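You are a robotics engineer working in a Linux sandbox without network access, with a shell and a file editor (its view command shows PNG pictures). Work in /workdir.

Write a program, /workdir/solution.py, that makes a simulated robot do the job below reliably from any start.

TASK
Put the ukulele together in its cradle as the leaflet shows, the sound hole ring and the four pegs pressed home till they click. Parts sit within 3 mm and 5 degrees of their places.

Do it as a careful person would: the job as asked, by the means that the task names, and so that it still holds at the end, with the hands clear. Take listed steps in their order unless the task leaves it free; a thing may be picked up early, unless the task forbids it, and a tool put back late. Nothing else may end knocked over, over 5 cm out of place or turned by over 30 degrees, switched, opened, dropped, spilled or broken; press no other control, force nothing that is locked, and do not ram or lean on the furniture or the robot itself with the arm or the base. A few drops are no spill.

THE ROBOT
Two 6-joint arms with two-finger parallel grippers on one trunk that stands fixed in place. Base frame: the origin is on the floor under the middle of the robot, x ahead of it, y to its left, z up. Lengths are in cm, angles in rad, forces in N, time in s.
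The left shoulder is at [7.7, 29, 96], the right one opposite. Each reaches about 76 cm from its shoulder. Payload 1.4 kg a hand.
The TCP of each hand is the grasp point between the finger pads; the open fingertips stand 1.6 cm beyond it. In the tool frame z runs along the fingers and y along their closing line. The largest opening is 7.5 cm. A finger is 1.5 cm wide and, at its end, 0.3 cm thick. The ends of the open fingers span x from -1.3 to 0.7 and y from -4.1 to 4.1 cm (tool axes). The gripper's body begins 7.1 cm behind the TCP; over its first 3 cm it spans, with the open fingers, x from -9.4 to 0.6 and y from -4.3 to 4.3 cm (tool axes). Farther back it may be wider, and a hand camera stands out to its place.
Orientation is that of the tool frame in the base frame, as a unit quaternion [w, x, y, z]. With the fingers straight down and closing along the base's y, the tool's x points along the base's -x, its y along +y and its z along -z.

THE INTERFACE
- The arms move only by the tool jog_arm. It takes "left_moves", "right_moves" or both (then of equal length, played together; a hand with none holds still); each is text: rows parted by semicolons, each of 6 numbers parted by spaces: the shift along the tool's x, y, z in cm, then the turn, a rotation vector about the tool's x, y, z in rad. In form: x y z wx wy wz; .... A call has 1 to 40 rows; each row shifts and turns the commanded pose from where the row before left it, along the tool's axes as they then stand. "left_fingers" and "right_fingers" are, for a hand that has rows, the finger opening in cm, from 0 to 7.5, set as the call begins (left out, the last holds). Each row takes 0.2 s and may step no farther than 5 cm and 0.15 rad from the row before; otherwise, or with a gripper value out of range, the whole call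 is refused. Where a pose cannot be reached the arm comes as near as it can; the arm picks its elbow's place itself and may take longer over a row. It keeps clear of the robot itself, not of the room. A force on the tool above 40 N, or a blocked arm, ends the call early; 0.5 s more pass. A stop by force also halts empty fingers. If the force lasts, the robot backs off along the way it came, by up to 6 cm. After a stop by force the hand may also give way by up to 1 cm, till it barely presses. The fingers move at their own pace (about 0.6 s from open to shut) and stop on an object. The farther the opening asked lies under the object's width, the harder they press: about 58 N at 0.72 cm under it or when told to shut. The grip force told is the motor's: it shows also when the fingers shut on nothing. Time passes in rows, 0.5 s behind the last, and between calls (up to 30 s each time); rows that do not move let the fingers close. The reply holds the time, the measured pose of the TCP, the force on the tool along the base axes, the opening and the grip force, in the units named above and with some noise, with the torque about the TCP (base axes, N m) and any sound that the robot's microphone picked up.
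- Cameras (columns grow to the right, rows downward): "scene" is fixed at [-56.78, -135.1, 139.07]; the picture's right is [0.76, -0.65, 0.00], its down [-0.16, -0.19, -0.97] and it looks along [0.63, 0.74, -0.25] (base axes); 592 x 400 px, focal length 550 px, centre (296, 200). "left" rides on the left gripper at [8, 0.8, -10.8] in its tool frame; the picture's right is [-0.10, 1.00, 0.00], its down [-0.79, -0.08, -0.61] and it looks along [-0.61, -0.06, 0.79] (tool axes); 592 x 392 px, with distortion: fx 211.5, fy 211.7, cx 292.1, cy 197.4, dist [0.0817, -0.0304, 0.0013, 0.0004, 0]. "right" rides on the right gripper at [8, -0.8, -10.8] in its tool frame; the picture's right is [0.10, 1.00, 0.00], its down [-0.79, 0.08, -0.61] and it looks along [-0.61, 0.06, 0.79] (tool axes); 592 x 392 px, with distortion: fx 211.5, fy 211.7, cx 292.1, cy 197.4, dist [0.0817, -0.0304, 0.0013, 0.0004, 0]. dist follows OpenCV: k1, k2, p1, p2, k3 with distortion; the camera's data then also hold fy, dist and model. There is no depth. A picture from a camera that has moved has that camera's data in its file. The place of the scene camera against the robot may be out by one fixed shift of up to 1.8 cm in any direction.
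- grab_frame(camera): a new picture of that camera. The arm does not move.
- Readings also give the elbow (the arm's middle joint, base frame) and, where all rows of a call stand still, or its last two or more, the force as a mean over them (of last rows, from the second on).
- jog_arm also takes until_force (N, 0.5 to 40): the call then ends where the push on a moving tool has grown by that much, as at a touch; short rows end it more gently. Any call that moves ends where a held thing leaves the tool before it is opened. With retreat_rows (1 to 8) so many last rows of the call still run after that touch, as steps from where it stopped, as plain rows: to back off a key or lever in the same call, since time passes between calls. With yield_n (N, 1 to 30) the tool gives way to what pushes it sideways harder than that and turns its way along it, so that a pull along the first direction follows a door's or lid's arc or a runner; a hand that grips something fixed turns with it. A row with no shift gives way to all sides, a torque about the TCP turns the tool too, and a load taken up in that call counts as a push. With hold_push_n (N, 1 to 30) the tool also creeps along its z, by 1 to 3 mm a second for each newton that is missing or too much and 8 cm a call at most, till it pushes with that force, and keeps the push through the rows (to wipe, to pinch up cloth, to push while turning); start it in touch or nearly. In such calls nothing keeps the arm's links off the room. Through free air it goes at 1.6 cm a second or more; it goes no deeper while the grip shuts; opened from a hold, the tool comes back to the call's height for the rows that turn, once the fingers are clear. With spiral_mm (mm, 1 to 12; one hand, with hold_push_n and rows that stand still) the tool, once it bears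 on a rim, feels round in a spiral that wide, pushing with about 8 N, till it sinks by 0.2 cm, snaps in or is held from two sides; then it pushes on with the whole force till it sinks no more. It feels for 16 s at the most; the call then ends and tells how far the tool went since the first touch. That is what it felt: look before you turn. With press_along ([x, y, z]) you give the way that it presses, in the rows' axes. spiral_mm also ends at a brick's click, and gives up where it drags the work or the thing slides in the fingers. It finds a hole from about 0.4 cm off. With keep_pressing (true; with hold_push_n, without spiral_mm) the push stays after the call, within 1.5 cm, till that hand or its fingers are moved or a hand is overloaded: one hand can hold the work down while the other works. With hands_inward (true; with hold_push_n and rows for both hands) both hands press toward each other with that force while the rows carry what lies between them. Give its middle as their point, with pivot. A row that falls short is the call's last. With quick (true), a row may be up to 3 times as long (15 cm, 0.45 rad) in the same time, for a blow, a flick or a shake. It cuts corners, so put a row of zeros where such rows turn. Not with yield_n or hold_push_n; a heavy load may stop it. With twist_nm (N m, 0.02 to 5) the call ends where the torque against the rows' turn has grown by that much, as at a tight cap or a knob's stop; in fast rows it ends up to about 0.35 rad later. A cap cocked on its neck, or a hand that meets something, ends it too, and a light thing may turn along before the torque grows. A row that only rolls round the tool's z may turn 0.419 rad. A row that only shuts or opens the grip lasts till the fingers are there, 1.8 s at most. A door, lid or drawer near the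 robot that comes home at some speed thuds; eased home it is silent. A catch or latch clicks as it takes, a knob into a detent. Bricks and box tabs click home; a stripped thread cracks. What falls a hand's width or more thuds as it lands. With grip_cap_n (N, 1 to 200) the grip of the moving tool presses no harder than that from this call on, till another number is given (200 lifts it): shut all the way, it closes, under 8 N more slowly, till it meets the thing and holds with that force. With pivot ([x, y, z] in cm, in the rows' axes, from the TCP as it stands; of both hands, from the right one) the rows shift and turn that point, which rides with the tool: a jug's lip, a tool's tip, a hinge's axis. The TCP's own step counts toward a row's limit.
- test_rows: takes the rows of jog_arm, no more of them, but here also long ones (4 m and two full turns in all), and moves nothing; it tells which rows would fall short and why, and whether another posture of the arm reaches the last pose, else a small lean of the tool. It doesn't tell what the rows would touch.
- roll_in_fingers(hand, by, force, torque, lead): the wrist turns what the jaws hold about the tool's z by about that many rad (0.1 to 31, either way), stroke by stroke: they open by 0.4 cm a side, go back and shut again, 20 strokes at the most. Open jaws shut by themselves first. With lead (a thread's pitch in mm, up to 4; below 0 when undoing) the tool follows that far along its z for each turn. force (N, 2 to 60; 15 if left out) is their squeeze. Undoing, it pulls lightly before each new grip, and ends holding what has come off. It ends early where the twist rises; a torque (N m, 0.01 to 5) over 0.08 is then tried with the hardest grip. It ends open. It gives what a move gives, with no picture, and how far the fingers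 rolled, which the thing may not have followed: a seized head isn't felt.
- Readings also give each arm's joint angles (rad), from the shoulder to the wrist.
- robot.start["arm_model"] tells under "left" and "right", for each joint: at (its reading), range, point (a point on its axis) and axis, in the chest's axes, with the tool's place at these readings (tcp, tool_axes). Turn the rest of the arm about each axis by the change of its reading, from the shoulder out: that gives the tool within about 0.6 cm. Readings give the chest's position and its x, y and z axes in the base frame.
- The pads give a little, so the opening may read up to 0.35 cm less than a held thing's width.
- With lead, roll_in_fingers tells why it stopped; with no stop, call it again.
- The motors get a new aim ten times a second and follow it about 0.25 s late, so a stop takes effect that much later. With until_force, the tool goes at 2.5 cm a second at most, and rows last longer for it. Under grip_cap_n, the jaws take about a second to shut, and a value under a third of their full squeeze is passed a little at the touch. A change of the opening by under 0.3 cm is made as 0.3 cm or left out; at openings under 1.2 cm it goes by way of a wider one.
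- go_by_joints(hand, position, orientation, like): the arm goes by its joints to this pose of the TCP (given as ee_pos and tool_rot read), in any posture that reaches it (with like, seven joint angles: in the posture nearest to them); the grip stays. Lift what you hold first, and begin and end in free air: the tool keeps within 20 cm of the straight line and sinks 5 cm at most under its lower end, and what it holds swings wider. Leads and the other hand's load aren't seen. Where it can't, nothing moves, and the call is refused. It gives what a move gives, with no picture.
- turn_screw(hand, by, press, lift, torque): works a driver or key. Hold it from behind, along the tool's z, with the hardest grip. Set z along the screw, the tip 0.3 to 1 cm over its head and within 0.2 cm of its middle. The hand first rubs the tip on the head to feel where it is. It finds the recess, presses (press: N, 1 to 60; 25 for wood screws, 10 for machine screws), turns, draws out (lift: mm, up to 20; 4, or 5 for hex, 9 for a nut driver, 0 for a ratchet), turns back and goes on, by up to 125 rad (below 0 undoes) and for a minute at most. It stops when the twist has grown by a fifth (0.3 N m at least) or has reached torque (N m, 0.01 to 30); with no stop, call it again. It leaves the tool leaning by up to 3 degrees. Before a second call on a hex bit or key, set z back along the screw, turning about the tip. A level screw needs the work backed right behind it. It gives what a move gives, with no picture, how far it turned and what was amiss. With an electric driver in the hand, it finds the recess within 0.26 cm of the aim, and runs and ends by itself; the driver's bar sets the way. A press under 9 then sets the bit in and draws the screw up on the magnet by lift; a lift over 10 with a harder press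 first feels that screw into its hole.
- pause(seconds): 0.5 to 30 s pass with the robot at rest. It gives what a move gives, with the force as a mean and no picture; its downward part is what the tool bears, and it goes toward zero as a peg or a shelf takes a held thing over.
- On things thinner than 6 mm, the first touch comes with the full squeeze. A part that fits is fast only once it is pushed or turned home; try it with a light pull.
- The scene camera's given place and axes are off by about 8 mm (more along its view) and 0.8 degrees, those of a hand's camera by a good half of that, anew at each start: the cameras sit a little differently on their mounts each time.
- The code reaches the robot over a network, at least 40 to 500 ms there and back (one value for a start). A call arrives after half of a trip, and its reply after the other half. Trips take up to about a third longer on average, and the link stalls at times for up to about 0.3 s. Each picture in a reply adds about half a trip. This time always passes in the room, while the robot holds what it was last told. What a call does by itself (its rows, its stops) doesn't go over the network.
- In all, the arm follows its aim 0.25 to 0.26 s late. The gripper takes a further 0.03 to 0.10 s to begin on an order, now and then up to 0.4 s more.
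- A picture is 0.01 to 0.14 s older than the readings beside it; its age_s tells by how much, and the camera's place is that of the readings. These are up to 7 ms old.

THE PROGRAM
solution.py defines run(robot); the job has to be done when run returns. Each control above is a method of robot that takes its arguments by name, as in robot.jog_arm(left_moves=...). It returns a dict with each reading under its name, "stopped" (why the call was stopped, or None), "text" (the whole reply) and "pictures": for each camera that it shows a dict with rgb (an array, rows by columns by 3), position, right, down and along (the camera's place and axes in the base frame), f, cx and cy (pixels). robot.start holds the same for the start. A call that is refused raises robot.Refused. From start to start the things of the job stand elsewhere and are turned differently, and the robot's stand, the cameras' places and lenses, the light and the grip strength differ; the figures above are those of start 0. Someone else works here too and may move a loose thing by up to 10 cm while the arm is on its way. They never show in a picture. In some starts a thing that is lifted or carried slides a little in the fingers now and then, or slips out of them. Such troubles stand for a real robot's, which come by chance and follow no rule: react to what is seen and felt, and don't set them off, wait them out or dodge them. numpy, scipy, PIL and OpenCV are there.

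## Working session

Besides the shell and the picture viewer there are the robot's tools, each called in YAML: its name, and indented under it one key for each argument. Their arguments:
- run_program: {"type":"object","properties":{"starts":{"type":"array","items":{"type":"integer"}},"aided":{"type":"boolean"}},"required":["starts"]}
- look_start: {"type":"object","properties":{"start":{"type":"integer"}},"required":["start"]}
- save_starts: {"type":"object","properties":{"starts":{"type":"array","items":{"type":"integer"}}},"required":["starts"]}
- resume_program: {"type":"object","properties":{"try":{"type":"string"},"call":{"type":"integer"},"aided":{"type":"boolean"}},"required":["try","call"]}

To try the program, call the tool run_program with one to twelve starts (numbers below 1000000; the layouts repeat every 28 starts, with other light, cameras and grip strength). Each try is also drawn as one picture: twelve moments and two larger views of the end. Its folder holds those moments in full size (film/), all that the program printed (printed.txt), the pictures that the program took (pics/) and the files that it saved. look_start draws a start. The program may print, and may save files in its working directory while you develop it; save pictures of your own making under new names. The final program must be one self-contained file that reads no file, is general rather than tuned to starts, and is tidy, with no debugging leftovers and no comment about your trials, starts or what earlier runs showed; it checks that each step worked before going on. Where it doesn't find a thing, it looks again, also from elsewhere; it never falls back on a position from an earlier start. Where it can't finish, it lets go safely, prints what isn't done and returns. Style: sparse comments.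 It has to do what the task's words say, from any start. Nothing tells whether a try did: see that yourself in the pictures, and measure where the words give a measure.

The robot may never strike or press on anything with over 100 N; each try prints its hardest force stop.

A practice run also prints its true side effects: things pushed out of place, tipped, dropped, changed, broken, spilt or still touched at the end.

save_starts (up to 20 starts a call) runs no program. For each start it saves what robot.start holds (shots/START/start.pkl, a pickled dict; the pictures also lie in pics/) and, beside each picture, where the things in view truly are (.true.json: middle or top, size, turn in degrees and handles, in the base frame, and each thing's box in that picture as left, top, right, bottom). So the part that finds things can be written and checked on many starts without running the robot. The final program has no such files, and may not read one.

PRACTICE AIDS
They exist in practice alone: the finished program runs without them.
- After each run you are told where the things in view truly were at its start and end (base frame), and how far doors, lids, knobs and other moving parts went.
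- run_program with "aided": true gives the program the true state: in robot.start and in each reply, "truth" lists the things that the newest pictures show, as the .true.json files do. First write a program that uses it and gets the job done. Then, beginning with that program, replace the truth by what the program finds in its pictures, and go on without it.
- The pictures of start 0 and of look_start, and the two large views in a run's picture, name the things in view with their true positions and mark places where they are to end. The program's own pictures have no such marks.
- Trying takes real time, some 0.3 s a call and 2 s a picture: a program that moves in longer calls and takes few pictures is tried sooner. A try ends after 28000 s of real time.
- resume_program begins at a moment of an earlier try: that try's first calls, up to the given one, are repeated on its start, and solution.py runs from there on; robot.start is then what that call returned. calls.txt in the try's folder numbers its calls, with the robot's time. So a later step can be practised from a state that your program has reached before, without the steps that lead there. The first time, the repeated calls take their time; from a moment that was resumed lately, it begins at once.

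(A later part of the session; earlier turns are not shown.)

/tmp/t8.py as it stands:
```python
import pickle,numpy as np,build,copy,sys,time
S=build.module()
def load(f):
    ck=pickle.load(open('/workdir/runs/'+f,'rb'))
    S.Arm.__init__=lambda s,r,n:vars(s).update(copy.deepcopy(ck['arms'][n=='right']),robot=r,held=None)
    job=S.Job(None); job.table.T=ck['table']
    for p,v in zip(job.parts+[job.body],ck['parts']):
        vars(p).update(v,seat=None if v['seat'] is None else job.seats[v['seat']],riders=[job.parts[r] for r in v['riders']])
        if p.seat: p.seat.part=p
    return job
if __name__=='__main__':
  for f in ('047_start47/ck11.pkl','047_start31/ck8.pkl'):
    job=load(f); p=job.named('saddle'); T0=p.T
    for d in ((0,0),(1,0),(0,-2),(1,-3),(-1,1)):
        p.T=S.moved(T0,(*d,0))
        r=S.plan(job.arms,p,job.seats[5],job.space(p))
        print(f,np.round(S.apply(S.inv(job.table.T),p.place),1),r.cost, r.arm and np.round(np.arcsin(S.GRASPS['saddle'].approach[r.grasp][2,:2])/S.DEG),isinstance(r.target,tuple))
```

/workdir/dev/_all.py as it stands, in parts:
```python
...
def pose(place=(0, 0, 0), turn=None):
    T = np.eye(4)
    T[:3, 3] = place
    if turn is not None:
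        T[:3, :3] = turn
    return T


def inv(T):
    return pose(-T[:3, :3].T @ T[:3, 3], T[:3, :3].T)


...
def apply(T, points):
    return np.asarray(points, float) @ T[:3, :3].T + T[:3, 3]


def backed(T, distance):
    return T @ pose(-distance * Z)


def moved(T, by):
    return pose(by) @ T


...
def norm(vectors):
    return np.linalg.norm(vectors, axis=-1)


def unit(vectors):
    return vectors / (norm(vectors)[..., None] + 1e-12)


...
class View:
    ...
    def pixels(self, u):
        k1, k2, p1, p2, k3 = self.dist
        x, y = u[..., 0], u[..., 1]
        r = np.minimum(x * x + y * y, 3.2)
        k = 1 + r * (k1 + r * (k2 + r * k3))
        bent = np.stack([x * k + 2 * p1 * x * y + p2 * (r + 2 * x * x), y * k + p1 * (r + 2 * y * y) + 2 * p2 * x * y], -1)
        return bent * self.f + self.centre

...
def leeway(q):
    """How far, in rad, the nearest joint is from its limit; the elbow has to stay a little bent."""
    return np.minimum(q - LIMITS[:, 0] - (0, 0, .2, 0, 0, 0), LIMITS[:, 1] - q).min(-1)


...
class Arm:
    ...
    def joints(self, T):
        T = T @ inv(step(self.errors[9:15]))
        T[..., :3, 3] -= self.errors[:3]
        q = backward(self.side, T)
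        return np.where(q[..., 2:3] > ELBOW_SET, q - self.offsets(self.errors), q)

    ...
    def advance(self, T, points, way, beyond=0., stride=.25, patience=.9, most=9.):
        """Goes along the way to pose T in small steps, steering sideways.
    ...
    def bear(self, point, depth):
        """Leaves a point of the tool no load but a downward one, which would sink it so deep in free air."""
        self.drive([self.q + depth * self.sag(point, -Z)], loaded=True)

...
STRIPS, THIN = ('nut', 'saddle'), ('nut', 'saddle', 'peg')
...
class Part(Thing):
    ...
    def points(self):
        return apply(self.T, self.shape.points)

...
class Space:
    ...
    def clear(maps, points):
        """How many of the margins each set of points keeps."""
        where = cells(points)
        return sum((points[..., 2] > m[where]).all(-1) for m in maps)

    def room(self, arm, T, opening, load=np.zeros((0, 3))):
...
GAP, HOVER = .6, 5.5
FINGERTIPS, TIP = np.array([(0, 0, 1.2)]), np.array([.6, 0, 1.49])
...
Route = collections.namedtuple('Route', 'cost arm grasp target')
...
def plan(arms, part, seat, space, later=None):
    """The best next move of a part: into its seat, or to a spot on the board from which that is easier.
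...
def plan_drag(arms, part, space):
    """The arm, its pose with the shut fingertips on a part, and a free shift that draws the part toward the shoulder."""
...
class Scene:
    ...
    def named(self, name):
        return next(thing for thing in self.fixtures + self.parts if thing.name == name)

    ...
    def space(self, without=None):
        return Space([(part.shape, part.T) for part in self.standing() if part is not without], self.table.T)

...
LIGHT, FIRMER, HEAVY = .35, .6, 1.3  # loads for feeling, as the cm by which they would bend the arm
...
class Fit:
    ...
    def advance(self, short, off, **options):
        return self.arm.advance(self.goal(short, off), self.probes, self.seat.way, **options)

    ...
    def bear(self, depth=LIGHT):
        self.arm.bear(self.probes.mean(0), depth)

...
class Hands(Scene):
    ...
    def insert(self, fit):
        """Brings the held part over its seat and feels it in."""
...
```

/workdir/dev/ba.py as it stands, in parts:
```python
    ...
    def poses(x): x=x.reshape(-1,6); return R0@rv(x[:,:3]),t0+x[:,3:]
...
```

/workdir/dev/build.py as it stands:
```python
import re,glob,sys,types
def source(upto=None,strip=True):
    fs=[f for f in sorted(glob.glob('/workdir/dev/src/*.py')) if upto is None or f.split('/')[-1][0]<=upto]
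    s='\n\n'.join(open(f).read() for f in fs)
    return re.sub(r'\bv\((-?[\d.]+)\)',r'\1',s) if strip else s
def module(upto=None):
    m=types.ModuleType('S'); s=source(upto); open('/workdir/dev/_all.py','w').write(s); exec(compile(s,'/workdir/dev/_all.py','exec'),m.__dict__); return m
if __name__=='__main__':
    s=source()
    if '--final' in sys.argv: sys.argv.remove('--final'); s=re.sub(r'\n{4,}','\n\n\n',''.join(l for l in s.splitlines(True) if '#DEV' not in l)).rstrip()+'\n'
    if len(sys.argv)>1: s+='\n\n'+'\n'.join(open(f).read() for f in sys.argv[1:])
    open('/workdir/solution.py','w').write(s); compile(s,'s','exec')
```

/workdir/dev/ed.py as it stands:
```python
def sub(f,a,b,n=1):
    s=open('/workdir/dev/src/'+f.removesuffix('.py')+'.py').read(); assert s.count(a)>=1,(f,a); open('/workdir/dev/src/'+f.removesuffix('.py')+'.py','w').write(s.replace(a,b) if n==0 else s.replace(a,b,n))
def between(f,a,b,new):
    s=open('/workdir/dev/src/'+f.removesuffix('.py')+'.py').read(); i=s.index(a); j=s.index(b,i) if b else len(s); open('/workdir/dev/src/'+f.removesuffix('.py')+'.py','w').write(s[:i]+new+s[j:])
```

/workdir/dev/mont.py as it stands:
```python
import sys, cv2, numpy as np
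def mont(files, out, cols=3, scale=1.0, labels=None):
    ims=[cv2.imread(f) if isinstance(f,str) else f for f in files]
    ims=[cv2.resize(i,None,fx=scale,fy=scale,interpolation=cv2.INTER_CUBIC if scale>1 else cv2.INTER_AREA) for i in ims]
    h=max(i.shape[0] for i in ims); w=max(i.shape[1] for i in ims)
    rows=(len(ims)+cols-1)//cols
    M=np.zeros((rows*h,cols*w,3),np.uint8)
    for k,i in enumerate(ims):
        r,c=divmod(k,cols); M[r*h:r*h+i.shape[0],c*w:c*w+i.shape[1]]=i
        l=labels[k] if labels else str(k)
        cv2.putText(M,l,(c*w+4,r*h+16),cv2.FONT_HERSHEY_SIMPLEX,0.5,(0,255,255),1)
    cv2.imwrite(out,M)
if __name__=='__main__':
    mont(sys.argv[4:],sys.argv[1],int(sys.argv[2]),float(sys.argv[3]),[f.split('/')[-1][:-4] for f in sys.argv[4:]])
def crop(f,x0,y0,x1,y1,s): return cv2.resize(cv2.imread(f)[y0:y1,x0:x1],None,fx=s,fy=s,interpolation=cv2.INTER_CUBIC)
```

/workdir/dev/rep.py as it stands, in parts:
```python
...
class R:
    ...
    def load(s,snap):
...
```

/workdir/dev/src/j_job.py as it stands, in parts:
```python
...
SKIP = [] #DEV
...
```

```bash
cd /workdir/runs; for d in 050*; do echo == $d; grep -n 'DRAGGED\|ROUTE\|TROUBLE\|RELEASED\|CONFIRM\|find saddle\|gripped saddle\|insert saddle' $d/log.txt | sed -n '/ROUTE bridge.*True/,$p' | cut -c1-190 | head -44; done
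```

```text
== 050_start31
125:ROUTE bridge 3.29 left lean/tilt [-30.00   0.00] [-2.10  0.00  1.78] [ -9.96 -32.50   0.45] True
191:RELEASED bridge False T[48.6, 12.2, 81.0] y-94.0 t0 T[48.2, 7.0, 78.0] y-95.0 t0
195:CONFIRM bridge 0.88 1.08 [ 0.45 -0.04 -0.89] 15.35 [0.01 0.01 0.08 1.99] [1.35 1.47 0.11] T[48.6, 12.2, 81.0] y-94.0 t0 T[48.2, 7.0, 78.0] y-95.0 t0
200:CONFIRM bridge 0.90 1.18 [ 0.88 -0.21 -0.43] 17.77 [0.03 0.00 0.04 1.69] [1.56 0.65 0.12] T[48.6, 12.2, 81.0] y-94.0 t0 T[48.2, 7.0, 78.0] y-95.0 t0
220:DRAGGED [ 4.69  4.83 -2.83  0.01 -0.02 -0.01] T[65.4, 22.2, 74.1] y-136.0 t90 T[48.2, 7.0, 78.0] y-95.0 t0
221:find saddle 0.97 [19.67 20.15 -0.74]
225:find saddle 0.69 [15.82 16.67 -0.75]
229:find saddle 0.84 [15.82 16.57 -0.74]
230:ROUTE saddle 12.51 left lean/tilt [ 0.00 90.00] [0.50 1.43 0.55] [15.82 16.57 -0.74] [-8.72 16.52  0.15]
253:gripped saddle 1.10 0.97 [-0.10  0.05 -0.08 -0.04 -0.16  0.08]
276:ROUTE saddle 5.15 left lean/tilt [45.00  0.00] [0.00 1.35 1.58] [-8.59 17.04  0.15] [-11.00  17.00   0.00]
299:gripped saddle 4.40 4.28 [-0.13  0.12  0.05 -0.10 -0.35 -0.13]
318:ROUTE saddle 0.02 left lean/tilt [-7.50  0.00] [-0.17  0.00  2.25] [-10.96  17.01   0.55] True
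333:gripped saddle 0.30 0.17 [ 0.00 -0.01 -0.01  0.17  0.26 -0.13]
374:insert saddle 0 True 0.23 [ 0.18 -0.07 -0.00] T[48.7, 11.8, 81.6] y84.0 t2 T[48.3, 7.1, 78.0] y-96.0 t0
375:RELEASED saddle False T[48.8, 11.7, 81.4] y85.0 t0 T[48.3, 7.1, 78.0] y-96.0 t0
379:CONFIRM saddle 1.00 1.10 [ 0.50 -0.15 -0.85] 23.95 [ 0.05 -0.05  0.05  1.44] [-1.35  0.47 -0.19] T[48.8, 11.7, 81.4] y85.0 t0 T[48.3, 7.1, 78.0] y-96.0 t0
384:CONFIRM saddle 1.00 1.21 [ 0.88 -0.08 -0.48] 13.34 [ 0.06 -0.04  0.04  1.31] [-1.30  0.05 -0.20] T[48.8, 11.7, 81.4] y85.0 t0 T[48.3, 7.1, 78.0] y-96.0 t0
== 050_start34
170:ROUTE bridge 0.50 left lean/tilt [-15.00   0.00] [-0.31  0.00  1.78] [ -9.21 -18.92   0.47] True
226:RELEASED bridge False T[49.1, 12.2, 81.0] y-95.0 t0 T[48.7, 7.0, 78.0] y-95.0 t0
230:CONFIRM bridge 0.98 1.06 [ 0.42 -0.15 -0.89] 14.68 [-0.04  0.01  0.04  2.86] [2.59 1.20 0.07] T[49.1, 12.2, 81.0] y-95.0 t0 T[48.7, 7.0, 78.0] y-95.0 t0
235:CONFIRM bridge 0.86 0.88 [ 0.87  0.08 -0.49] 16.95 [-0.02 -0.00 -0.03  2.52] [2.50 0.22 0.25] T[49.1, 12.2, 81.0] y-95.0 t0 T[48.7, 7.0, 78.0] y-95.0 t0
256:DRAGGED [ 0.06  7.16 -3.85 -0.00  0.00  0.00] T[69.7, 20.4, 74.1] y-16.0 t90 T[48.7, 7.0, 78.0] y-95.0 t0
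257:find saddle 0.62 [21.79 14.75 -0.34]
261:find saddle 0.98 [19.83 14.75 -0.73]
265:find saddle 0.69 [20.04 14.95 -0.75]
266:ROUTE saddle 6.46 left lean/tilt [45.00  0.00] [0.00 1.35 1.58] [20.04 14.95 -0.75] [-11.00  20.00   0.00]
294:gripped saddle 4.40 0.00 [-0.53 -0.12 -0.11  0.15 -0.80  0.15]
295:TROUBLE fill the saddle was missed
296:find saddle 0.70 [20.75 16.03 -0.77]
300:find saddle 0.83 [18.27 13.33 -0.74]
304:find saddle 0.92 [18.22 13.19 -0.75]
305:ROUTE saddle 7.16 left lean/tilt [45.00  0.00] [0.00 1.35 1.58] [18.22 13.19 -0.75] [-11.00  20.00   0.00]
332:gripped saddle 4.40 4.25 [-0.40 -0.06 -0.08  0.23 -0.49  0.17]
352:ROUTE saddle 0.02 left lean/tilt [-7.50  0.00] [-0.17  0.00  2.25] [-10.74  20.02   0.55] True
366:gripped saddle 0.30 0.15 [ 0.00  0.04  0.05  0.27 -0.16  0.22]
406:insert saddle 0 True 0.19 [ 0.35 -0.02  0.00] T[49.3, 11.7, 81.5] y-96.0 t179 T[48.8, 7.0, 78.0] y-95.0 t0
407:RELEASED saddle False T[49.3, 11.7, 81.4] y-95.0 t180 T[48.8, 7.0, 78.0] y-95.0 t0
411:CONFIRM saddle 1.00 1.15 [ 0.46  0.05 -0.89] 22.81 [ 0.07 -0.03  0.06  1.05] [-0.14  1.02 -0.21] T[49.3, 11.7, 81.4] y-95.0 t180 T[48.8, 7.0, 78.0] y-95.0 t0
416:CONFIRM saddle 1.00 1.00 [ 0.79 -0.14 -0.59] 15.47 [ 0.05 -0.04  0.06  0.69] [-0.63  0.20 -0.19] T[49.3, 11.7, 81.4] y-95.0 t180 T[48.8, 7.0, 78.0] y-95.0 t0
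== 050_start35
190:ROUTE bridge 0.02 left lean/tilt [-7.50  0.00] [-0.21  0.00  1.75] [-14.89  -6.97   0.45] True
275:RELEASED bridge False T[50.6, 22.0, 81.0] y-95.0 t0 T[50.1, 16.8, 78.0] y-96.0 t0
279:CONFIRM bridge 0.92 0.84 [ 0.39 -0.05 -0.92] 22.60 [0.02 0.01 0.14 2.18] [0.90 1.99 0.05] T[50.6, 22.0, 81.0] y-95.0 t0 T[50.1, 16.8, 78.0] y-96.0 t0
284:CONFIRM bridge 0.79 0.83 [ 0.76  0.10 -0.64] 15.51 [ 0.09  0.01 -0.04  2.55] [ 2.55 -0.04  0.12] T[50.6, 22.0, 81.0] y-95.0 t0 T[50.1, 16.8, 78.0] y-96.0 t0
287:find saddle 0.88 [24.97  9.19 -0.35]
291:find saddle 0.84 [25.34  9.63 -0.34]
295:TROUBLE fill the saddle cannot be taken
299:TROUBLE fill the saddle cannot be taken
303:TROUBLE fill the saddle cannot be taken
307:TROUBLE fill the saddle cannot be taken
312:CONFIRM bridge 0.98 0.98 [ 0.38 -0.12 -0.92] 14.27 [-0.03  0.01  0.08  4.45] [4.27 1.24 0.21] T[50.6, 22.0, 81.0] y-95.0 t0 T[50.1, 16.8, 78.0] y-96.0 t0
317:CONFIRM bridge 0.93 1.08 [ 0.85 -0.18 -0.49] 18.47 [-0.02  0.00  0.04  3.47] [3.37 0.81 0.22] T[50.6, 22.0, 81.0] y-95.0 t0 T[50.1, 16.8, 78.0] y-96.0 t0
323:TROUBLE fill the saddle cannot be taken
327:TROUBLE fill the saddle cannot be taken
331:TROUBLE fill the saddle cannot be taken
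== 050_start74
180:ROUTE bridge 0.06 left lean/tilt [-7.50  0.00] [-0.21  0.00  1.75] [-14.94  -6.99   0.46] True
237:RELEASED bridge False T[46.7, 12.2, 81.0] y-95.0 t0 T[46.2, 7.0, 78.0] y-95.0 t0
241:CONFIRM bridge 0.95 1.08 [ 0.64 -0.13 -0.76] 13.07 [-0.00  0.03  0.02  2.32] [2.20 0.74 0.12] T[46.7, 12.2, 81.0] y-95.0 t0 T[46.2, 7.0, 78.0] y-95.0 t0
246:CONFIRM bridge 0.91 1.09 [ 0.80 -0.23 -0.55] 17.20 [-0.02  0.03  0.04  2.32] [2.17 0.83 0.05] T[46.7, 12.2, 81.0] y-95.0 t0 T[46.2, 7.0, 78.0] y-95.0 t0
267:DRAGGED [ 2.80 -4.85 -6.33  0.02  0.01  0.01] T[75.7, 23.1, 74.1] y53.0 t90 T[46.2, 7.0, 78.0] y-95.0 t0
268:find saddle 0.90 [27.46 19.16 -0.36]
272:find saddle 0.80 [27.98 18.66 -0.77]
287:DRAGGED [ 0.09  4.60 -6.51 -0.00 -0.00  0.01] T[75.7, 23.1, 74.1] y53.0 t90 T[46.2, 7.0, 78.0] y-95.0 t0
288:find saddle 0.89 [27.87 18.79 -0.76]
292:find saddle 0.80 [28.20 18.57 -0.77]
310:DRAGGED [ 0.15  4.99 -5.86  0.01 -0.00  0.01] T[75.5, 23.1, 74.1] y53.0 t90 T[46.2, 7.0, 78.0] y-95.0 t0
311:find saddle 0.86 [27.94 18.70 -0.75]
315:find saddle 0.75 [27.84 18.68 -0.75]
332:DRAGGED [ 2.26 -4.13 -6.77  0.01 -0.00 -0.00] T[75.4, 23.1, 74.1] y53.0 t90 T[46.2, 7.0, 78.0] y-95.0 t0
333:find saddle 0.67 [27.73 18.68 -0.76]
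337:find saddle 0.93 [28.11 18.50 -0.78]
354:DRAGGED [ 0.20  5.07 -6.01  0.01 -0.00  0.01] T[75.3, 23.1, 74.1] y53.0 t90 T[46.2, 7.0, 78.0] y-95.0 t0
355:find saddle 0.88 [27.73 18.66 -0.75]
359:find saddle 0.77 [27.85 18.48 -0.76]
379:DRAGGED [ 2.15 -4.08 -6.63  0.00 -0.01 -0.00] T[75.2, 23.2, 74.1] y52.0 t90 T[46.2, 7.0, 78.0] y-95.0 t0
380:TROUBLE fill the saddle is not home
381:find saddle 0.75 [27.69 18.54 -0.75]
385:find saddle 0.79 [28.00 18.53 -0.77]
407:DRAGGED [ 2.22 -4.24 -6.85  0.02  0.01 -0.00] T[75.1, 23.2, 74.1] y52.0 t90 T[46.2, 7.0, 78.0] y-95.0 t0
408:find saddle 0.71 [27.73 18.55 -0.74]
412:find saddle 0.91 [27.99 18.45 -0.76]
428:DRAGGED [ 2.13 -3.80 -6.37 -0.01 -0.01  0.00] T[74.8, 23.4, 74.1] y53.0 t90 T[46.2, 7.0, 78.0] y-95.0 t0
429:find saddle 0.76 [27.75 18.51 -0.74]
433:find saddle 0.80 [27.66 18.76 -0.73]
451:DRAGGED [ 2.34 -3.82 -6.52 -0.00 -0.01 -0.00] T[74.7, 23.5, 74.1] y53.0 t90 T[46.2, 7.0, 78.0] y-95.0 t0
452:find saddle 0.67 [27.49 18.67 -0.75]
456:find saddle 0.82 [27.69 18.73 -0.74]
474:DRAGGED [ 2.18 -3.95 -6.66  0.00  0.00 -0.00] T[74.3, 23.5, 74.1] y53.0 t90 T[46.2, 7.0, 78.0] y-95.0 t0
475:find saddle 0.71 [27.38 18.73 -0.74]
479:find saddle 0.82 [27.40 18.86 -0.77]
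496:DRAGGED [ 2.09 -3.77 -6.61 -0.00 -0.01 -0.01] T[74.0, 23.6, 74.1] y53.0 t90 T[46.2, 7.0, 78.0] y-95.0 t0
497:find saddle 0.72 [26.99 18.82 -0.73]
501:find saddle 0.80 [26.82 18.84 -0.74]
520:DRAGGED [-0.04  5.94 -5.99 -0.02 -0.01  0.00] T[71.2, 24.0, 74.1] y54.0 t90 T[46.2, 7.0, 78.0] y-95.0 t0
521:TROUBLE fill the saddle is not home
522:find saddle 0.83 [26.33 18.90 -0.74]
526:find saddle 0.83 [23.68 19.07 -0.71]
530:find saddle 0.75 [23.07 19.09 -0.78]
531:ROUTE saddle 15.71 left lean/tilt [ 0.00 90.00] [0.66 1.35 0.55] [23.07 19.09 -0.78] [-8.72 16.52  0.15]
```

```bash
cd /workdir/runs; sed -n 273,287p 050_start74/log.txt | cut -c1-170;  sed -n 502,520p 050_start74/log.txt | cut -c1-170; sed -n 205,220p 050_start31/log.txt | cut -c1-170; cd ../dev; export PYTHONPATH=.:$PYTHONPATH; cat > /tmp/t22.py <<'E'
import rep,numpy as np,cv2
from mont import *
S=rep.S; ims=[];lab=[]
for run in ('049_start35','050_start31','050_start34','049_start44','049_start36'):
    r=rep.R(run); c=[]
    for i,d in enumerate(r.D):
        T,cov,found,riding,flat,seat=d['parts'][9]
        if not found: continue
        F=S.inv(d['mount'] if riding else d['T']@d['mount'])@T; p=S.apply(F,(0,0,.55))
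        if p[2]>3 and abs(p[0]/p[2])<.9 and abs(p[1]/p[2])<.7 and not riding:
            ray=S.unit(p); c.append((S.norm(p),abs(F[:3,1]@ray),abs(F[:3,0]@ray),d['snap'],p))
    for key in (lambda a:a[0]/(a[1]+.05), lambda a:a[0]/(a[2]+.05)):
        for a in sorted(c,key=key)[:2]:
            job,arm,v,d=r.load(a[3]); u,w=v.pixels(a[4][:2]/a[4][2]).astype(int)
            im=cv2.copyMakeBorder(v.rgb[...,::-1].astype(np.uint8),60,60,60,60,0)[w+20:w+100,u+20:u+100]
            ims.append(cv2.resize(im,None,fx=4,fy=4,interpolation=cv2.INTER_CUBIC)); lab.append(run[4:]+' %d'%a[3])
mont(ims,'/tmp/m.jpg',5,1,lab)
E
python /tmp/t22.py
```

```text
travel left (np.int64(4), 0, 6) [22.40 18.71  3.30]
look left 0.78 [ 0.04 -0.11  0.09  0.18  0.05  0.00] saddle 0.80 44
  snap 28
look left 0.86 [ 0.02 -0.02 -0.01  0.02  0.04 -0.01] saddle 0.90 50
  snap 29
  settle 0 1.93
  settle 1 0.11
  settle 2 0.08
  adv 0.68 0 0.00 [ 0.07 -0.01  0.00] [27.82 18.78  0.16] [-0.30  0.02  0.01] T[46.2, 7.0, 78.0] y-95.0 t0
  adv 0.39 0.15 -0.14 [-0.03 -0.02  0.00] [27.72 18.76 -0.13] [-0.51  0.04 -0.00] T[46.2, 7.0, 78.0] y-95.0 t0
  adv 0.34 0.15 -0.04 [ 0.06 -0.01  0.00] [27.81 18.78 -0.18] [-0.00 -0.00  0.03] T[46.2, 7.0, 78.0] y-95.0 t0
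  adv 0.39 0.30 0.16 [ 0.06 -0.01  0.00] [27.81 18.78 -0.14] [ 0.10 -0.01  0.04] T[46.2, 7.0, 78.0] y-95.0 t0
  adv 0.30 0.45 0.22 [ 0.04 -0.01  0.00] [27.79 18.78 -0.22] [ 0.32 -0.03  0.05] T[46.2, 7.0, 78.0] y-95.0 t0
  adv 0.28 0.60 0.35 [ 0.07 -0.01  0.00] [27.82 18.78 -0.25] [ 0.33 -0.02  0.05] T[46.2, 7.0, 78.0] y-95.0 t0
DRAGGED [ 0.09  4.60 -6.51 -0.00 -0.00  0.01] T[75.7, 23.1, 74.1] y53.0 t90 T[46.2, 7.0, 78.0] y-95.0 t0
travel left (np.int64(4), 0, 3) [22.06 18.87  4.25]
look left 0.84 [ 0.10  0.02 -0.05  0.02 -0.01 -0.18] saddle 0.85 46
  snap 58
look left 0.85 [-0.00  0.05  0.01 -0.07 -0.01 -0.02] saddle 0.87 52
  snap 59
  settle 0 1.82
  settle 1 0.18
  settle 2 0.12
  settle 3 0.20
  settle 4 0.21
  settle 5 0.23
  settle 6 0.15
  settle 7 0.12
  adv 0.65 0 0.00 [-0.11  0.04  0.00] [26.17 18.92  0.19] [-0.21 -0.05  0.06] T[46.2, 7.0, 78.0] y-95.0 t0
  adv 0.98 0.15 0.48 [0.17 0.01 0.00] [26.44 18.88  0.52] [0.42 0.10 0.26] T[46.2, 7.0, 78.0] y-95.0 t0
  adv 0.80 0.30 0.45 [0.01 0.02 0.00] [26.29 18.90  0.34] [ 0.23  0.01 -0.15] T[46.2, 7.0, 78.0] y-95.0 t0
  adv 0.66 0.45 0.46 [ 0.02  0.03 -0.00] [26.30 18.90  0.20] [-0.15  0.02 -0.17] T[46.2, 7.0, 78.0] y-95.0 t0
  adv 0.77 0.60 0.72 [0.14 0.12 0.00] [26.42 19.00  0.31] [ 0.35 -0.27  0.10] T[46.2, 7.0, 78.0] y-95.0 t0
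DRAGGED [-0.04  5.94 -5.99 -0.02 -0.01  0.00] T[71.2, 24.0, 74.1] y54.0 t90 T[46.2, 7.0, 78.0] y-95.0 t0
  snap 20
look left 0.79 [-0.02 -0.10 -0.04  0.16 -0.22 -0.11] ring 0.83 139 saddle 0.96 47
  snap 21
  settle 0 1.74
  settle 1 0.32
  settle 2 0.15
  settle 3 0.10
  adv 0.64 0 0.00 [-0.07  0.06  0.00] [19.64 20.19  0.20] [-0.09  0.03 -0.03] T[48.2, 7.0, 78.0] y-95.0 t0
  adv 0.62 0.15 0.14 [0.01 0.07 0.00] [19.71 20.19  0.19] [ 0.04 -0.19  0.04] T[48.2, 7.0, 78.0] y-95.0 t0
  adv 0.63 0.30 0.29 [ 0.15 -0.12  0.00] [19.85 20.01  0.20] [0.43 0.41 0.06] T[48.2, 7.0, 78.0] y-95.0 t0
  adv 0.42 0.45 0.23 [-0.05  0.09  0.00] [19.66 20.22 -0.01] [-0.21 -0.33 -0.02] T[48.2, 7.0, 78.0] y-95.0 t0
  adv 0.40 0.15 0.37 [ 0.18 -0.06  0.00] [19.88 20.07 -0.03] [ 0.48 -0.25 -0.10] T[48.2, 7.0, 78.0] y-95.0 t0
  adv 0.34 0.30 0.46 [ 0.09 -0.17  0.00] [19.79 19.96 -0.09] [0.16 0.35 0.23] T[48.2, 7.0, 78.0] y-95.0 t0
  adv 0.31 0.45 0.57 [ 0.30 -0.01  0.00] [20.00 20.12 -0.12] [ 0.70 -0.11  0.06] T[48.2, 7.0, 78.0] y-95.0 t0
  adv 0.29 0.60 0.70 [0.23 0.02 0.00] [19.94 20.15 -0.15] [ 0.62  0.04 -0.13] T[48.2, 7.0, 78.0] y-95.0 t0
DRAGGED [ 4.69  4.83 -2.83  0.01 -0.02 -0.01] T[65.4, 22.2, 74.1] y-136.0 t90 T[48.2, 7.0, 78.0] y-95.0 t0
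```

View /tmp/m.jpg

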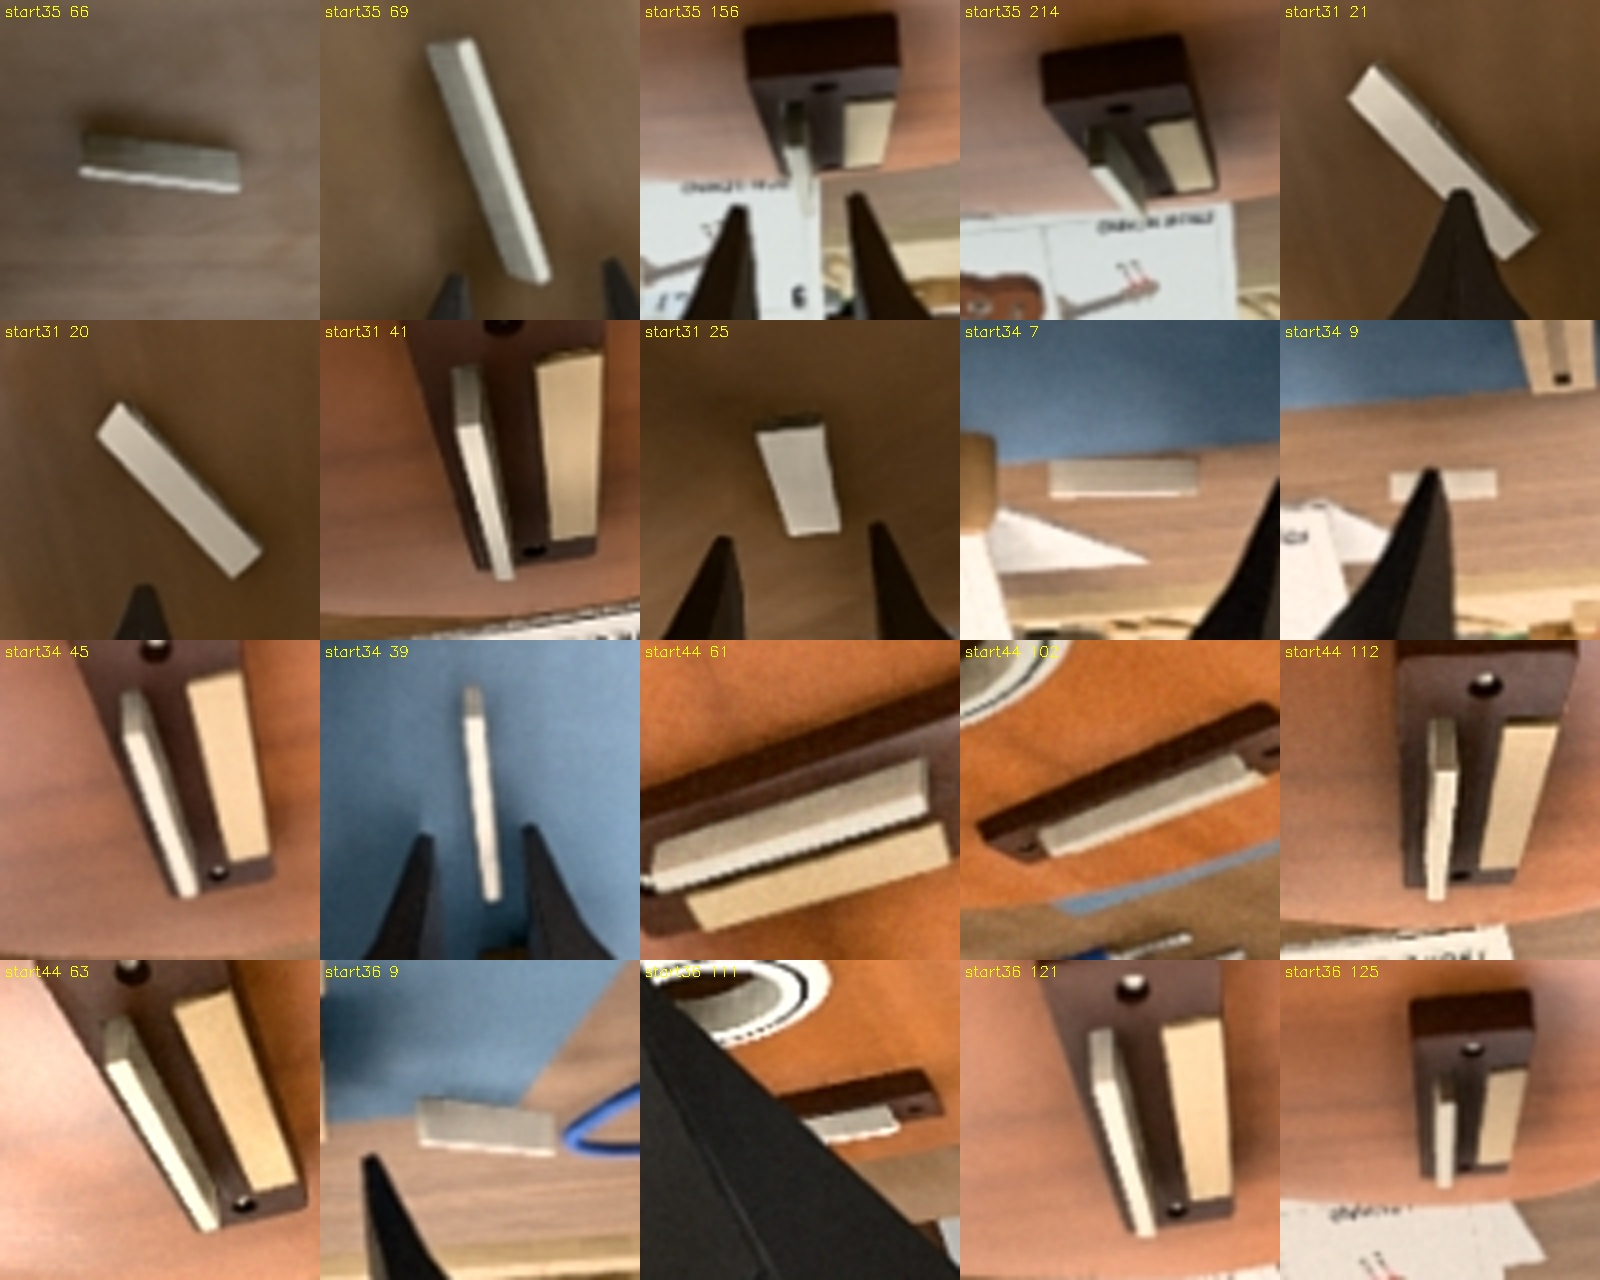

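```bash
cd /workdir/dev; export PYTHONPATH=.:$PYTHONPATH; python - <<'E'
from ed import sub
sub('g_space',"""        leans, twists, offs = np.array(list(itertools.product(range(10, 70, 5), range(-90, 91, 15), (0, .7, 1.4)))).T
""","""        leans, twists, offs = np.array(list(itertools.product(range(10, 70, 5), range(-90, 91, 15), (-1.4, -.7, 0, .7, 1.4)))).T
        aims = top + np.outer(offs.clip(0), along) - np.outer((-offs).clip(0), unit(shift))  # best behind the part, else on it
""")
sub('g_space',"""pose(top + d * along - p[p[:, 2] < p[:, 2].min() + .12].mean(0), R) for R, d, p in zip(turns, offs, tips)""","""pose(aim - p[p[:, 2] < p[:, 2].min() + .12].mean(0), R) for R, aim, p in zip(turns, aims, tips)""")
sub('i_hands',"""        arm.advance(T, FINGERTIPS, -Z, .4, .15, patience=.5, most=.7)
        arm.bear(FINGERTIPS[0], HEAVY)""","""        arm.advance(T, FINGERTIPS, -Z, .7, .2)
        arm.bear(FINGERTIPS[0], HEAVY)""")
E
ls ../runs/050_start35/ck*; cat > /tmp/t21.py <<'E'
import sys; sys.path.insert(0,'/tmp')
from t8 import *
np.set_printoptions(precision=2,suppress=True)
for f in ('049_start74/ck10.pkl','050_start35/ck5.pkl'):
  job=load(f); p=job.named('saddle'); T0=p.T; sp=job.space(p)
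  print(S.apply(S.inv(job.table.T),p.place),p.T[2,:3],p.points[:,2].min(),p.flat)
  for d in ((-2,0),(-1,0),(0,0),(1,0),(2,0),(0,1),(0,-1)):
    p.T=S.moved(T0,(*d,0)); t=time.time()
    g=S.plan_drag(job.arms,p,sp); r=S.plan(job.arms,p,job.seats[5],sp)
    print(d,round(r.cost,1),g and (g[0].name,g[1][:3,2],g[1][:3,3]-p.place,g[2],S.leeway(g[0].joints(g[1]))))
p.T=T0
print(sp.clear(sp.fine,p.points+.15*S.Z+np.outer(np.arange(0,9),-S.X)[:,None]))
E
python /tmp/t21.py
```

```text
../runs/050_start35/ck1.pkl
../runs/050_start35/ck2.pkl
../runs/050_start35/ck3.pkl
../runs/050_start35/ck4.pkl
../runs/050_start35/ck5.pkl
../runs/050_start35/ck6.pkl
[13.62 16.96 -0.77] [-0.  1.  0.] -0.9279688588980024 True
(-2, 0) inf ('left', array([ 0.82,  0.02, -0.57]), array([0.33, 0.03, 0.93]), array([-8.  , -0.22,  0.  ]), np.float64(0.35951652509454807))
(-1, 0) inf ('left', array([ 0.82,  0.02, -0.57]), array([0.33, 0.03, 0.93]), array([-8.  , -0.22,  0.  ]), np.float64(0.19497585502859344))
(0, 0) inf ('left', array([ 0.87,  0.02, -0.5 ]), array([0.24, 0.03, 0.83]), array([-8.  , -0.22,  0.  ]), np.float64(0.17322176615528456))
(1, 0) inf ('left', array([ 0.87,  0.02, -0.5 ]), array([-1.16, -0.01,  0.83]), array([-8.  , -0.21,  0.  ]), np.float64(0.2492646549028648))
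(2, 0) inf ('left', array([ 0.87,  0.02, -0.5 ]), array([-1.78,  0.27,  0.83]), array([-8.  , -0.21,  0.  ]), np.float64(0.17418650347581016))
(0, 1) inf ('left', array([ 0.87,  0.04, -0.5 ]), array([0.24, 0.03, 0.83]), array([-7.99, -0.33,  0.  ]), np.float64(0.1660159137811797))
(0, -1) inf ('left', array([ 0.87,  0.01, -0.5 ]), array([0.24, 0.02, 0.83]), array([-8.  , -0.11,  0.  ]), np.float64(0.17743239792516646))
[12.81  6.05 -0.33] [0. 0. 1.] -0.8784521517574279 True
(-2, 0) 2.4 ()
(-1, 0) 3.6 ()
(0, 0) 7.5 ()
(1, 0) inf ()
(2, 0) inf ()
(0, 1) 7.2 ()
(0, -1) inf ()
[4 4 4 4 4 4 4 4 4]
```

```bash
cd /workdir/dev; export PYTHONPATH=.:$PYTHONPATH; cat > /tmp/t21.py <<'E'
import sys; sys.path.insert(0,'/tmp')
from t8 import *
np.set_printoptions(precision=2,suppress=True)
job=load('050_start35/ck5.pkl'); p=job.named('saddle'); sp=job.space(p)
st=S.strain
def strain(arm,poses,checks=()):
    print(arm.name,[int((S.leeway(arm.joints(T))>.02).sum()) for T in poses],[np.bincount(s.room(arm,T,0)) for s,T,o in checks], poses[3][0,:3,3]-poses[0][0,:3,3])
    return st(arm,poses,checks)
S.strain=strain
print(S.plan_drag(job.arms,p,sp), p.place)
E
python /tmp/t21.py
```

```text
left [250, 250, 365, 523] [array([300,  36, 129, 190, 125]), array([398,  27,  44, 110, 201])] [-8.  -0.1  0. ]
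right [0, 0, 0, 0] [array([298,  47, 138, 198,  99]), array([300,  16,  49, 121, 294])] [-5.86 -5.45  0.  ]
() [25.07  9.5  -0.33]
```

```bash
cd /workdir/dev; export PYTHONPATH=.:$PYTHONPATH; python - <<'E'
from ed import sub
sub('g_space',"""        costs = leans / 60 + offs + strain(arm, [poses, moved(poses, 1.2 * Z), backed(poses, HOVER), moved(poses, shift)],
                                           [(space, T, 0) for T in (poses, moved(poses, shift))])
        if norm(shift) > 1.5 and costs.min() < best[0]:
            best = costs.min(), arm, poses[costs.argmin()], shift
""","""        for share in (1, .7, .4):
            ends = moved(poses, share * shift)
            costs = leans / 60 + offs - 3 * share + strain(arm, [poses, moved(poses, 1.2 * Z), backed(poses, HOVER), ends], [(space, T, 0) for T in (poses, ends)])
            if share * norm(shift) > 1.5 and costs.min() < best[0]:
                best = costs.min(), arm, poses[costs.argmin()], share * shift
""")
sub('j_job',"""        if 'force' in SKIP and part.name == 'saddle' and not part.handled: route, part.put_off = Route(np.inf, None, None, None), 1 #DEV
""","")
E
sed -i '/^S.strain=strain/d' /tmp/t21.py; python /tmp/t21.py; grep -n 'finger does not go' -B32 ../runs/049_start35/log.txt | cut -c1-170 | tail -36; sed -n '/def squeeze_peg/,/def centre_nut/p' src/i_hands.py | head -90
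```

```text
(<S.Arm object at 0x7f73b0bf96a0>, array([[ 0.01, -0.64,  0.77, 25.5 ],
       [-1.  , -0.01,  0.01,  9.52],
       [-0.  , -0.77, -0.64,  1.38],
       [ 0.  ,  0.  ,  0.  ,  1.  ]]), array([-5.6 , -0.07,  0.  ])) [25.07  9.5  -0.33]
1697-  adv 0.08 0.30 0.74 [-0.00 -0.06  0.02] [ -0.25 -39.53   4.69] [ 0.09 -0.42 -0.03] T[43.5, -20.2, 79.5] y-98.0 t90
1698-  adv 0.05 0.45 0.85 [-0.00 -0.04 -0.01] [ -0.28 -39.50   4.67] [-0.00 -0.32 -0.04] T[43.5, -20.2, 79.6] y-98.0 t90
1699-  adv 0.04 0.60 1.00 [-0.00 -0.04  0.01] [ -0.29 -39.51   4.69] [ 0.08 -0.36 -0.07] T[43.5, -20.2, 79.6] y-98.0 t90
1700-look right 0.80 [-0.03  0.06 -0.01  0.09 -0.40  0.03] neck 0.82 339 peg 0.89 70
1701-  held [-0.01 -0.03  0.01 -0.09 -0.04 -0.30] [  3.78 -39.51   4.99] [-1.80  0.27] T[43.8, -20.2, 79.7] y-97.0 t90
1702-  snap 197
1703-insert peg 0 0 2.89 0.37 [-0.00 -0.02  0.07] [-2.89 -0.00  0.16  1.55] T[43.8, -20.2, 79.7] y-97.0 t90
1704-RELEASED peg False T[43.8, -20.2, 79.6] y-97.0 t90
1705-look right 0.77 [ 0.01  0.05 -0.07  0.10  0.23  0.14] neck 0.80 308 peg 1.00 64
1706-  snap 198
1707-SQUEEZE 0.97 right [  1.00 -15.00  -0.30] 6.70
1708-travel right (np.int64(4), 0, 0) [  4.62 -40.54   9.26]
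1709-look right 0.76 [ 0.06 -0.12  0.08  0.13 -0.47 -0.24] neck 0.70 178 peg 0.87 67
1710-  snap 199
1711-look right 0.77 [-0.00 -0.08  0.00  0.07 -0.08 -0.10] neck 0.75 191 peg 0.83 77
1712-  snap 200
1713-SQUEEZE at [-2.96  0.03 -0.21  6.39] T[43.8, -20.2, 79.6] y-97.0 t90
1714-  settle 0 1.68
1715-  settle 1 0.13
1716-  settle 0 0.52
1717-  settle 1 0.42
1718-  settle 2 0.07
1719-  settle 0 0.70
1720-  settle 1 0.17
1721-  settle 2 0.28
1722-  settle 3 0.22
1723-  settle 4 0.21
1724-  settle 5 0.24
1725-  settle 6 0.20
1726-  settle 7 0.33
1727-  squeeze0 0.58 [[-0.22 -0.09 -0.21]
1728- [-0.21 -0.13 -0.17]] T[43.7, -20.2, 79.6] y-97.0 t90
1729:TROUBLE fill the finger does not go into the slot
    def squeeze_peg(self, part, seat):
        """Presses a started peg home between the fingers: first one goes behind its button, then the other into the slot of the head."""
        measure = lambda: BUTTON_TO_SLOT - seat.misfit(part)[0]
        arm, hold = self.plan_squeeze(part, seat, measure())
        tool, opening = lambda *sizes: seat.T @ vice(*hold, *sizes), min(measure() + .8, 7.5)
        self.travel(arm, backed(tool(measure(), .5, opening, 0), 3.5), opening)
        self.look(arm, part, self.neck)
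        arm.line(moved(tool(measure(), .5, opening), 1.2 * Z))
        self.look(arm, part, self.neck)
        log('SQUEEZE at', seat.misfit(part), truth(part)) #DEV
        if measure() > BUTTON_TO_SLOT + SPANNED:
            return None
        span, tips = min(measure(), BUTTON_TO_SLOT + BINDING + .02), np.outer((-1, 1), opening / 2 * Y) + FINGERTIPS
        free = (opening - span - .35) / 2
        arm.exit, arm.heard = -3.5 * arm.T[:3, 2], ''
        arm.settle(tool(measure(), .5, opening, 1.25), tips, 0 * Z, .2, 3)
        arm.settle(tool(span, free, opening, 1.2), tips, 0 * Z, .1, 6)
        for height in (.58, .72, .84):
            T = tool(span, free, opening, height)
            arm.settle(T, tips, 0 * Z, .08)
            log('  squeeze0', height, apply(arm.T, tips) - apply(T, tips), truth(part)) #DEV
            if arm.miss(T, tips, 0 * Z) > .3:
                raise Trouble('the finger does not go into the slot')
            arm.grip(span - .1)
            if arm.opening < 7.16:
                break
            arm.grip(opening)  # the fingers had the peg by its two ends
        closed = lambda width: tool(width, 0, width + .13)
        self.close_in(arm, closed, span)
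        seat.felt = arm.clicked()
        log('PEG', seat.felt, truth(part)) #DEV
        part.T = moved(part.T, np.clip(measure() - arm.opening - .1, 0, max(measure() - BUTTON_TO_SLOT, 0)) * seat.way)
        part.T = seat.hanging(part)
        self.leave(arm)
        return arm

    @staticmethod
    def close_in(arm, closed, width):
        """Shuts the fingers step by step till the peg clicks, while the one in the slot keeps its place; rocks where it sticks."""
        stuck = 0
        while not arm.clicked() and stuck < 4 and arm.opening > BUTTON_TO_SLOT - .5:
            before, onward = arm.opening, np.clip(arm.opening - .3, BUTTON_TO_SLOT, width)
            rocks = [turned_about(FINGERTIPS[0], rot(1.5 * DEG * rot(a * np.pi / 4 * Y) @ X)) for a in range(9 * (stuck > 0))]
            arm.follow([closed(width), *(closed(onward) @ rock for rock in rocks), closed(onward)], before - .5, 2)
            width, stuck = onward, stuck + 1 if arm.opening > before - .1 else 0
            log('  squeeze', arm.opening, arm.force, stuck, gap(closed(arm.opening), arm.T) * (1, 1, 1, 57, 57, 57), truth(Part('peg'))) #DEV

    @staticmethod
    def placed(arm):
        part = copy.copy(arm.held)
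        part.T = arm.T @ part.T
        return part

    def touch(self, place, opening):
        """Sets the fingertips of one of the arms on a place; returns the arm and its pose."""
        space, options = self.space(), []
        for arm in self.arms:
            turns = np.array([leaning(a * DEG, lean * DEG) for a in range(0, 360, 10) for lean in (8, 16, 24, 32, 40, 46, 52)])
            poses = np.array([pose(place() - R @ TIP, R) for R in turns])
            cost = strain(arm, [moved(poses, -1.5 * Z), moved(poses, 3 * Z)], [(space, moved(poses, .9 * Z), opening)])
            outward = unit((place() - shoulder(arm.side) - arm.errors[:3]) * (1, 1, 0))
            cost += 1.5 * (1 + turns[:, 2, 2]) + 2 * (1 + unit(turns[:, :, 0] * (1, 1, 0)) @ outward)
            options.append((cost.min() + .02 * norm(place() - arm.T[:3, 3]), arm, turns[cost.argmin()]))
        cost, arm, R = min(options, key=lambda option: option[0])
        if np.isinf(cost):
            raise Trouble('a place cannot be pressed on')
        log('touch', arm.name, cost, R[:, 2]) #DEV
        self.travel(arm, pose(place() + 2.2 * Z - R @ TIP, R), opening)
        self.look(arm)
        T, arm.exit = pose(place() - R @ TIP, R), 3.5 * Z
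        arm.settle(moved(T, .9 * Z), TIP[None], -Z, .08, 4)
        arm.advance(T, TIP[None], -Z, 3, .3, patience=.5)
        return arm, T

    def withdraw(self, arm, opening=None):
        arm.relax()
        if arm.exit is not None:
            shift, arm.exit = arm.exit, None
            arm.retreat(moved(arm.T, shift), opening=opening)

    def press_down(self, part, seat):
        spot, opening, limit = PRESSES[part.name]
        self.arms[0].heard = self.arms[1].heard = ''
        arm, T = self.touch(lambda: apply(part.T, spot), opening)
        flush = part is self.neck and (apply(arm.T, TIP) - apply(seat.T, spot))[2] < .2
        log('PRESSED', part.name, apply(arm.T, TIP) - apply(seat.T, spot), truth(part)) #DEV
        if not flush and not arm.clicked():
            arm.press(T, TIP, -Z, limit, 3)
        self.withdraw(arm, 5)
        seat.felt = arm.clicked() if seat.kind == 'ring' else flush
```

```bash
cd /workdir/runs; grep -n 'TROUBLE' -B7 049_start74/log.txt | sed -n 1,36p | cut -c1-200; grep -n 'TROUBLE' -B6 049_start36/log.txt | cut -c1-200; grep -n 'TROUBLE' -B4 050_start74/log.txt | head -12 | cut -c1-200
```

```text
39-FOUND saddle True [12.79 15.38 -0.35]
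40-CHECKPOINT 1 done 0 call 16 pics 6 t 129
41-ROUTE bridge 4.89 left lean/tilt [-22.50   0.00] [ 0.00 -0.41  1.80] [-23.32   3.98  -0.25] [-14.99  -6.99   0.00]
42-travel left (np.int64(4), 0, 0) [-27.44   3.92   5.28]
43-look left 0.83 [-0.14 -0.11  0.23  0.13 -0.10 -0.25] fretboard 0.74 346 bridge 0.98 147
44-  snap 5
45-  face 1.97 1.09
46:TROUBLE bring_near the bridge lies otherwise than planned
--
427-  settle 0 1.18
428-  settle 1 0.14
429-  settle 2 0.10
430-look left 0.86 [ 0.16 -0.12  0.14  0.25 -0.21  0.15] body 0.99 75 neck 0.86 27 fretboard 0.90 852
431-  held [ 0.00  0.01 -0.00 -0.12 -0.19 -0.00] [ -0.09 -19.43   6.68] [-0.63 -0.34] T[43.3, -12.6, 81.5] y-96.0 t1 T[45.3, 6.7, 78.0] y-96.0 t0
432-  snap 34
433-  settle 0 0.41
434:TROUBLE fill a pose is out of reach of the left arm
--
721-  adv 1.59 0 0.00 [ 0.07 -0.04 -0.01] [-7.38 28.06  1.59] [ 0.08 -0.10  0.07] T[45.3, 6.6, 78.0] y-95.0 t0
722-  adv 1.43 0.45 0.29 [ 0.24  0.06 -0.02] [-7.23 28.17  1.42] [-0.30 -0.24 -0.07] T[45.3, 6.6, 78.0] y-95.0 t0
723-  adv 0.71 0.45 0.02 [-0.25 -0.04  0.02] [-7.79 28.13  0.75] [ 0.42  0.37 -0.10] T[45.3, 6.6, 78.0] y-95.0 t0
724-  adv 0.35 0.45 0.10 [-0.07 -0.05  0.00] [-7.64 28.16  0.37] [ 0.14  0.19 -0.01] T[45.3, 6.6, 78.0] y-95.0 t0
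725-  adv 0.34 0.35 0.45 [-0.03 -0.04 -0.00] [-7.61 28.16  0.36] [ 0.09  0.15 -0.02] T[45.3, 6.6, 78.0] y-95.0 t0
726-  adv 0.32 0.69 0.76 [-0.01 -0.06 -0.00] [-7.59 28.15  0.33] [ 0.20 -0.10  0.11] T[45.3, 6.6, 78.0] y-95.0 t0
727-  adv 0.31 1.01 1.08 [-0.02 -0.04 -0.00] [-7.60 28.17  0.33] [ 0.15 -0.06  0.12] T[45.3, 6.6, 78.0] y-95.0 t0
728:TROUBLE fill the fingers met something beside the ring
--
745-  settle 0 0.05
746-gripped ring 5.60 5.40 [ 0.08  0.00 -0.09  0.56 -0.05 -0.25]
747-look left 0.81 [-0.03 -0.00  0.02 -0.07  0.01  0.05] ring 0.82 272
748-  held [-0.06 -0.03  0.13 -0.66 -0.15  0.01] [-7.40 28.05  2.31] [1.68 1.76] T[40.9, 35.4, 77.4] y100.0 t1 T[45.3, 6.6, 78.0] y-95.0 t0
749-  snap 68
750-travel left (np.int64(4), 0, 6) [ 0.08 -3.49  9.22]
751-    ! stopped in row 26 (left hand): the held thing left the tool; the commanded pose is now the measured one
752:TROUBLE fill the left arm was stopped: stopped in row 26 (left hand): the held thing left the tool; the commanded pose is now the measured one
--
706-  snap 62
707-CHECKPOINT 8 done 5 call 607 pics 56 t 1129
708-ROUTE saddle 3.20 left lean/tilt [-30.00   0.00] [-0.41  0.00  2.28] [ 9.54 25.67 -0.31] True
709-travel left (np.int64(4), 0, 3) [ 5.73 22.98  5.20]
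710-look left 0.75 [ 0.00 -0.17 -0.08  0.95  0.59  0.25] saddle 0.79 26
711-  snap 63
712:TROUBLE fill the saddle lies otherwise than planned
36-CHECKPOINT 1 done 0 call 14 pics 5 t 120
37-travel left (np.int64(4), 0, 6) [-18.83   1.61   7.21]
38-look left 0.94 [-0.15  0.12 -0.08 -0.16 -0.33  0.11] body 0.97 35 neck 0.91 125 fretboard 0.97 733 bridge 1.00 181
39-  snap 4
40:TROUBLE bring_near the bridge cannot be taken
--
376-  adv 0.38 0.15 0.51 [ 0.01 -0.05  0.00] [27.63 18.11  0.13] [-0.11 -0.13  0.07] T[46.2, 7.0, 78.0] y-95.0 t0
377-  adv 0.41 0.30 0.70 [ 0.17 -0.07  0.00] [27.78 18.09  0.16] [ 0.04 -0.03 -0.20] T[46.2, 7.0, 78.0] y-95.0 t0
378-  adv 0.36 0.45 0.80 [ 0.23 -0.02  0.00] [27.85 18.14  0.11] [-0.71 -0.47  0.13] T[46.2, 7.0, 78.0] y-95.0 t0
379-DRAGGED [ 2.15 -4.08 -6.63  0.00 -0.01 -0.00] T[75.2, 23.2, 74.1] y52.0 t90 T[46.2, 7.0, 78.0] y-95.0 t0
380:TROUBLE fill the saddle is not home
--
```

```bash
cd /workdir/dev; export PYTHONPATH=.:$PYTHONPATH; python - <<'E'
from ed import sub
sub('j_job',"""            slides = part.name in (*STRIPS, 'ring', 'bridge') and part.points[:, 2].min() < .3
""","""            slides = part.name in (*STRIPS, 'ring', 'bridge') and part.points[:, 2].min() < .3 and apply(inv(self.table.T), part.place)[0] > -12
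""")
E
cp -r src src_051; echo "{'all':dict(also=('body',),troubles=14)}" > cfg.txt; python build.py run_a.py
```

```text
(no output)
```

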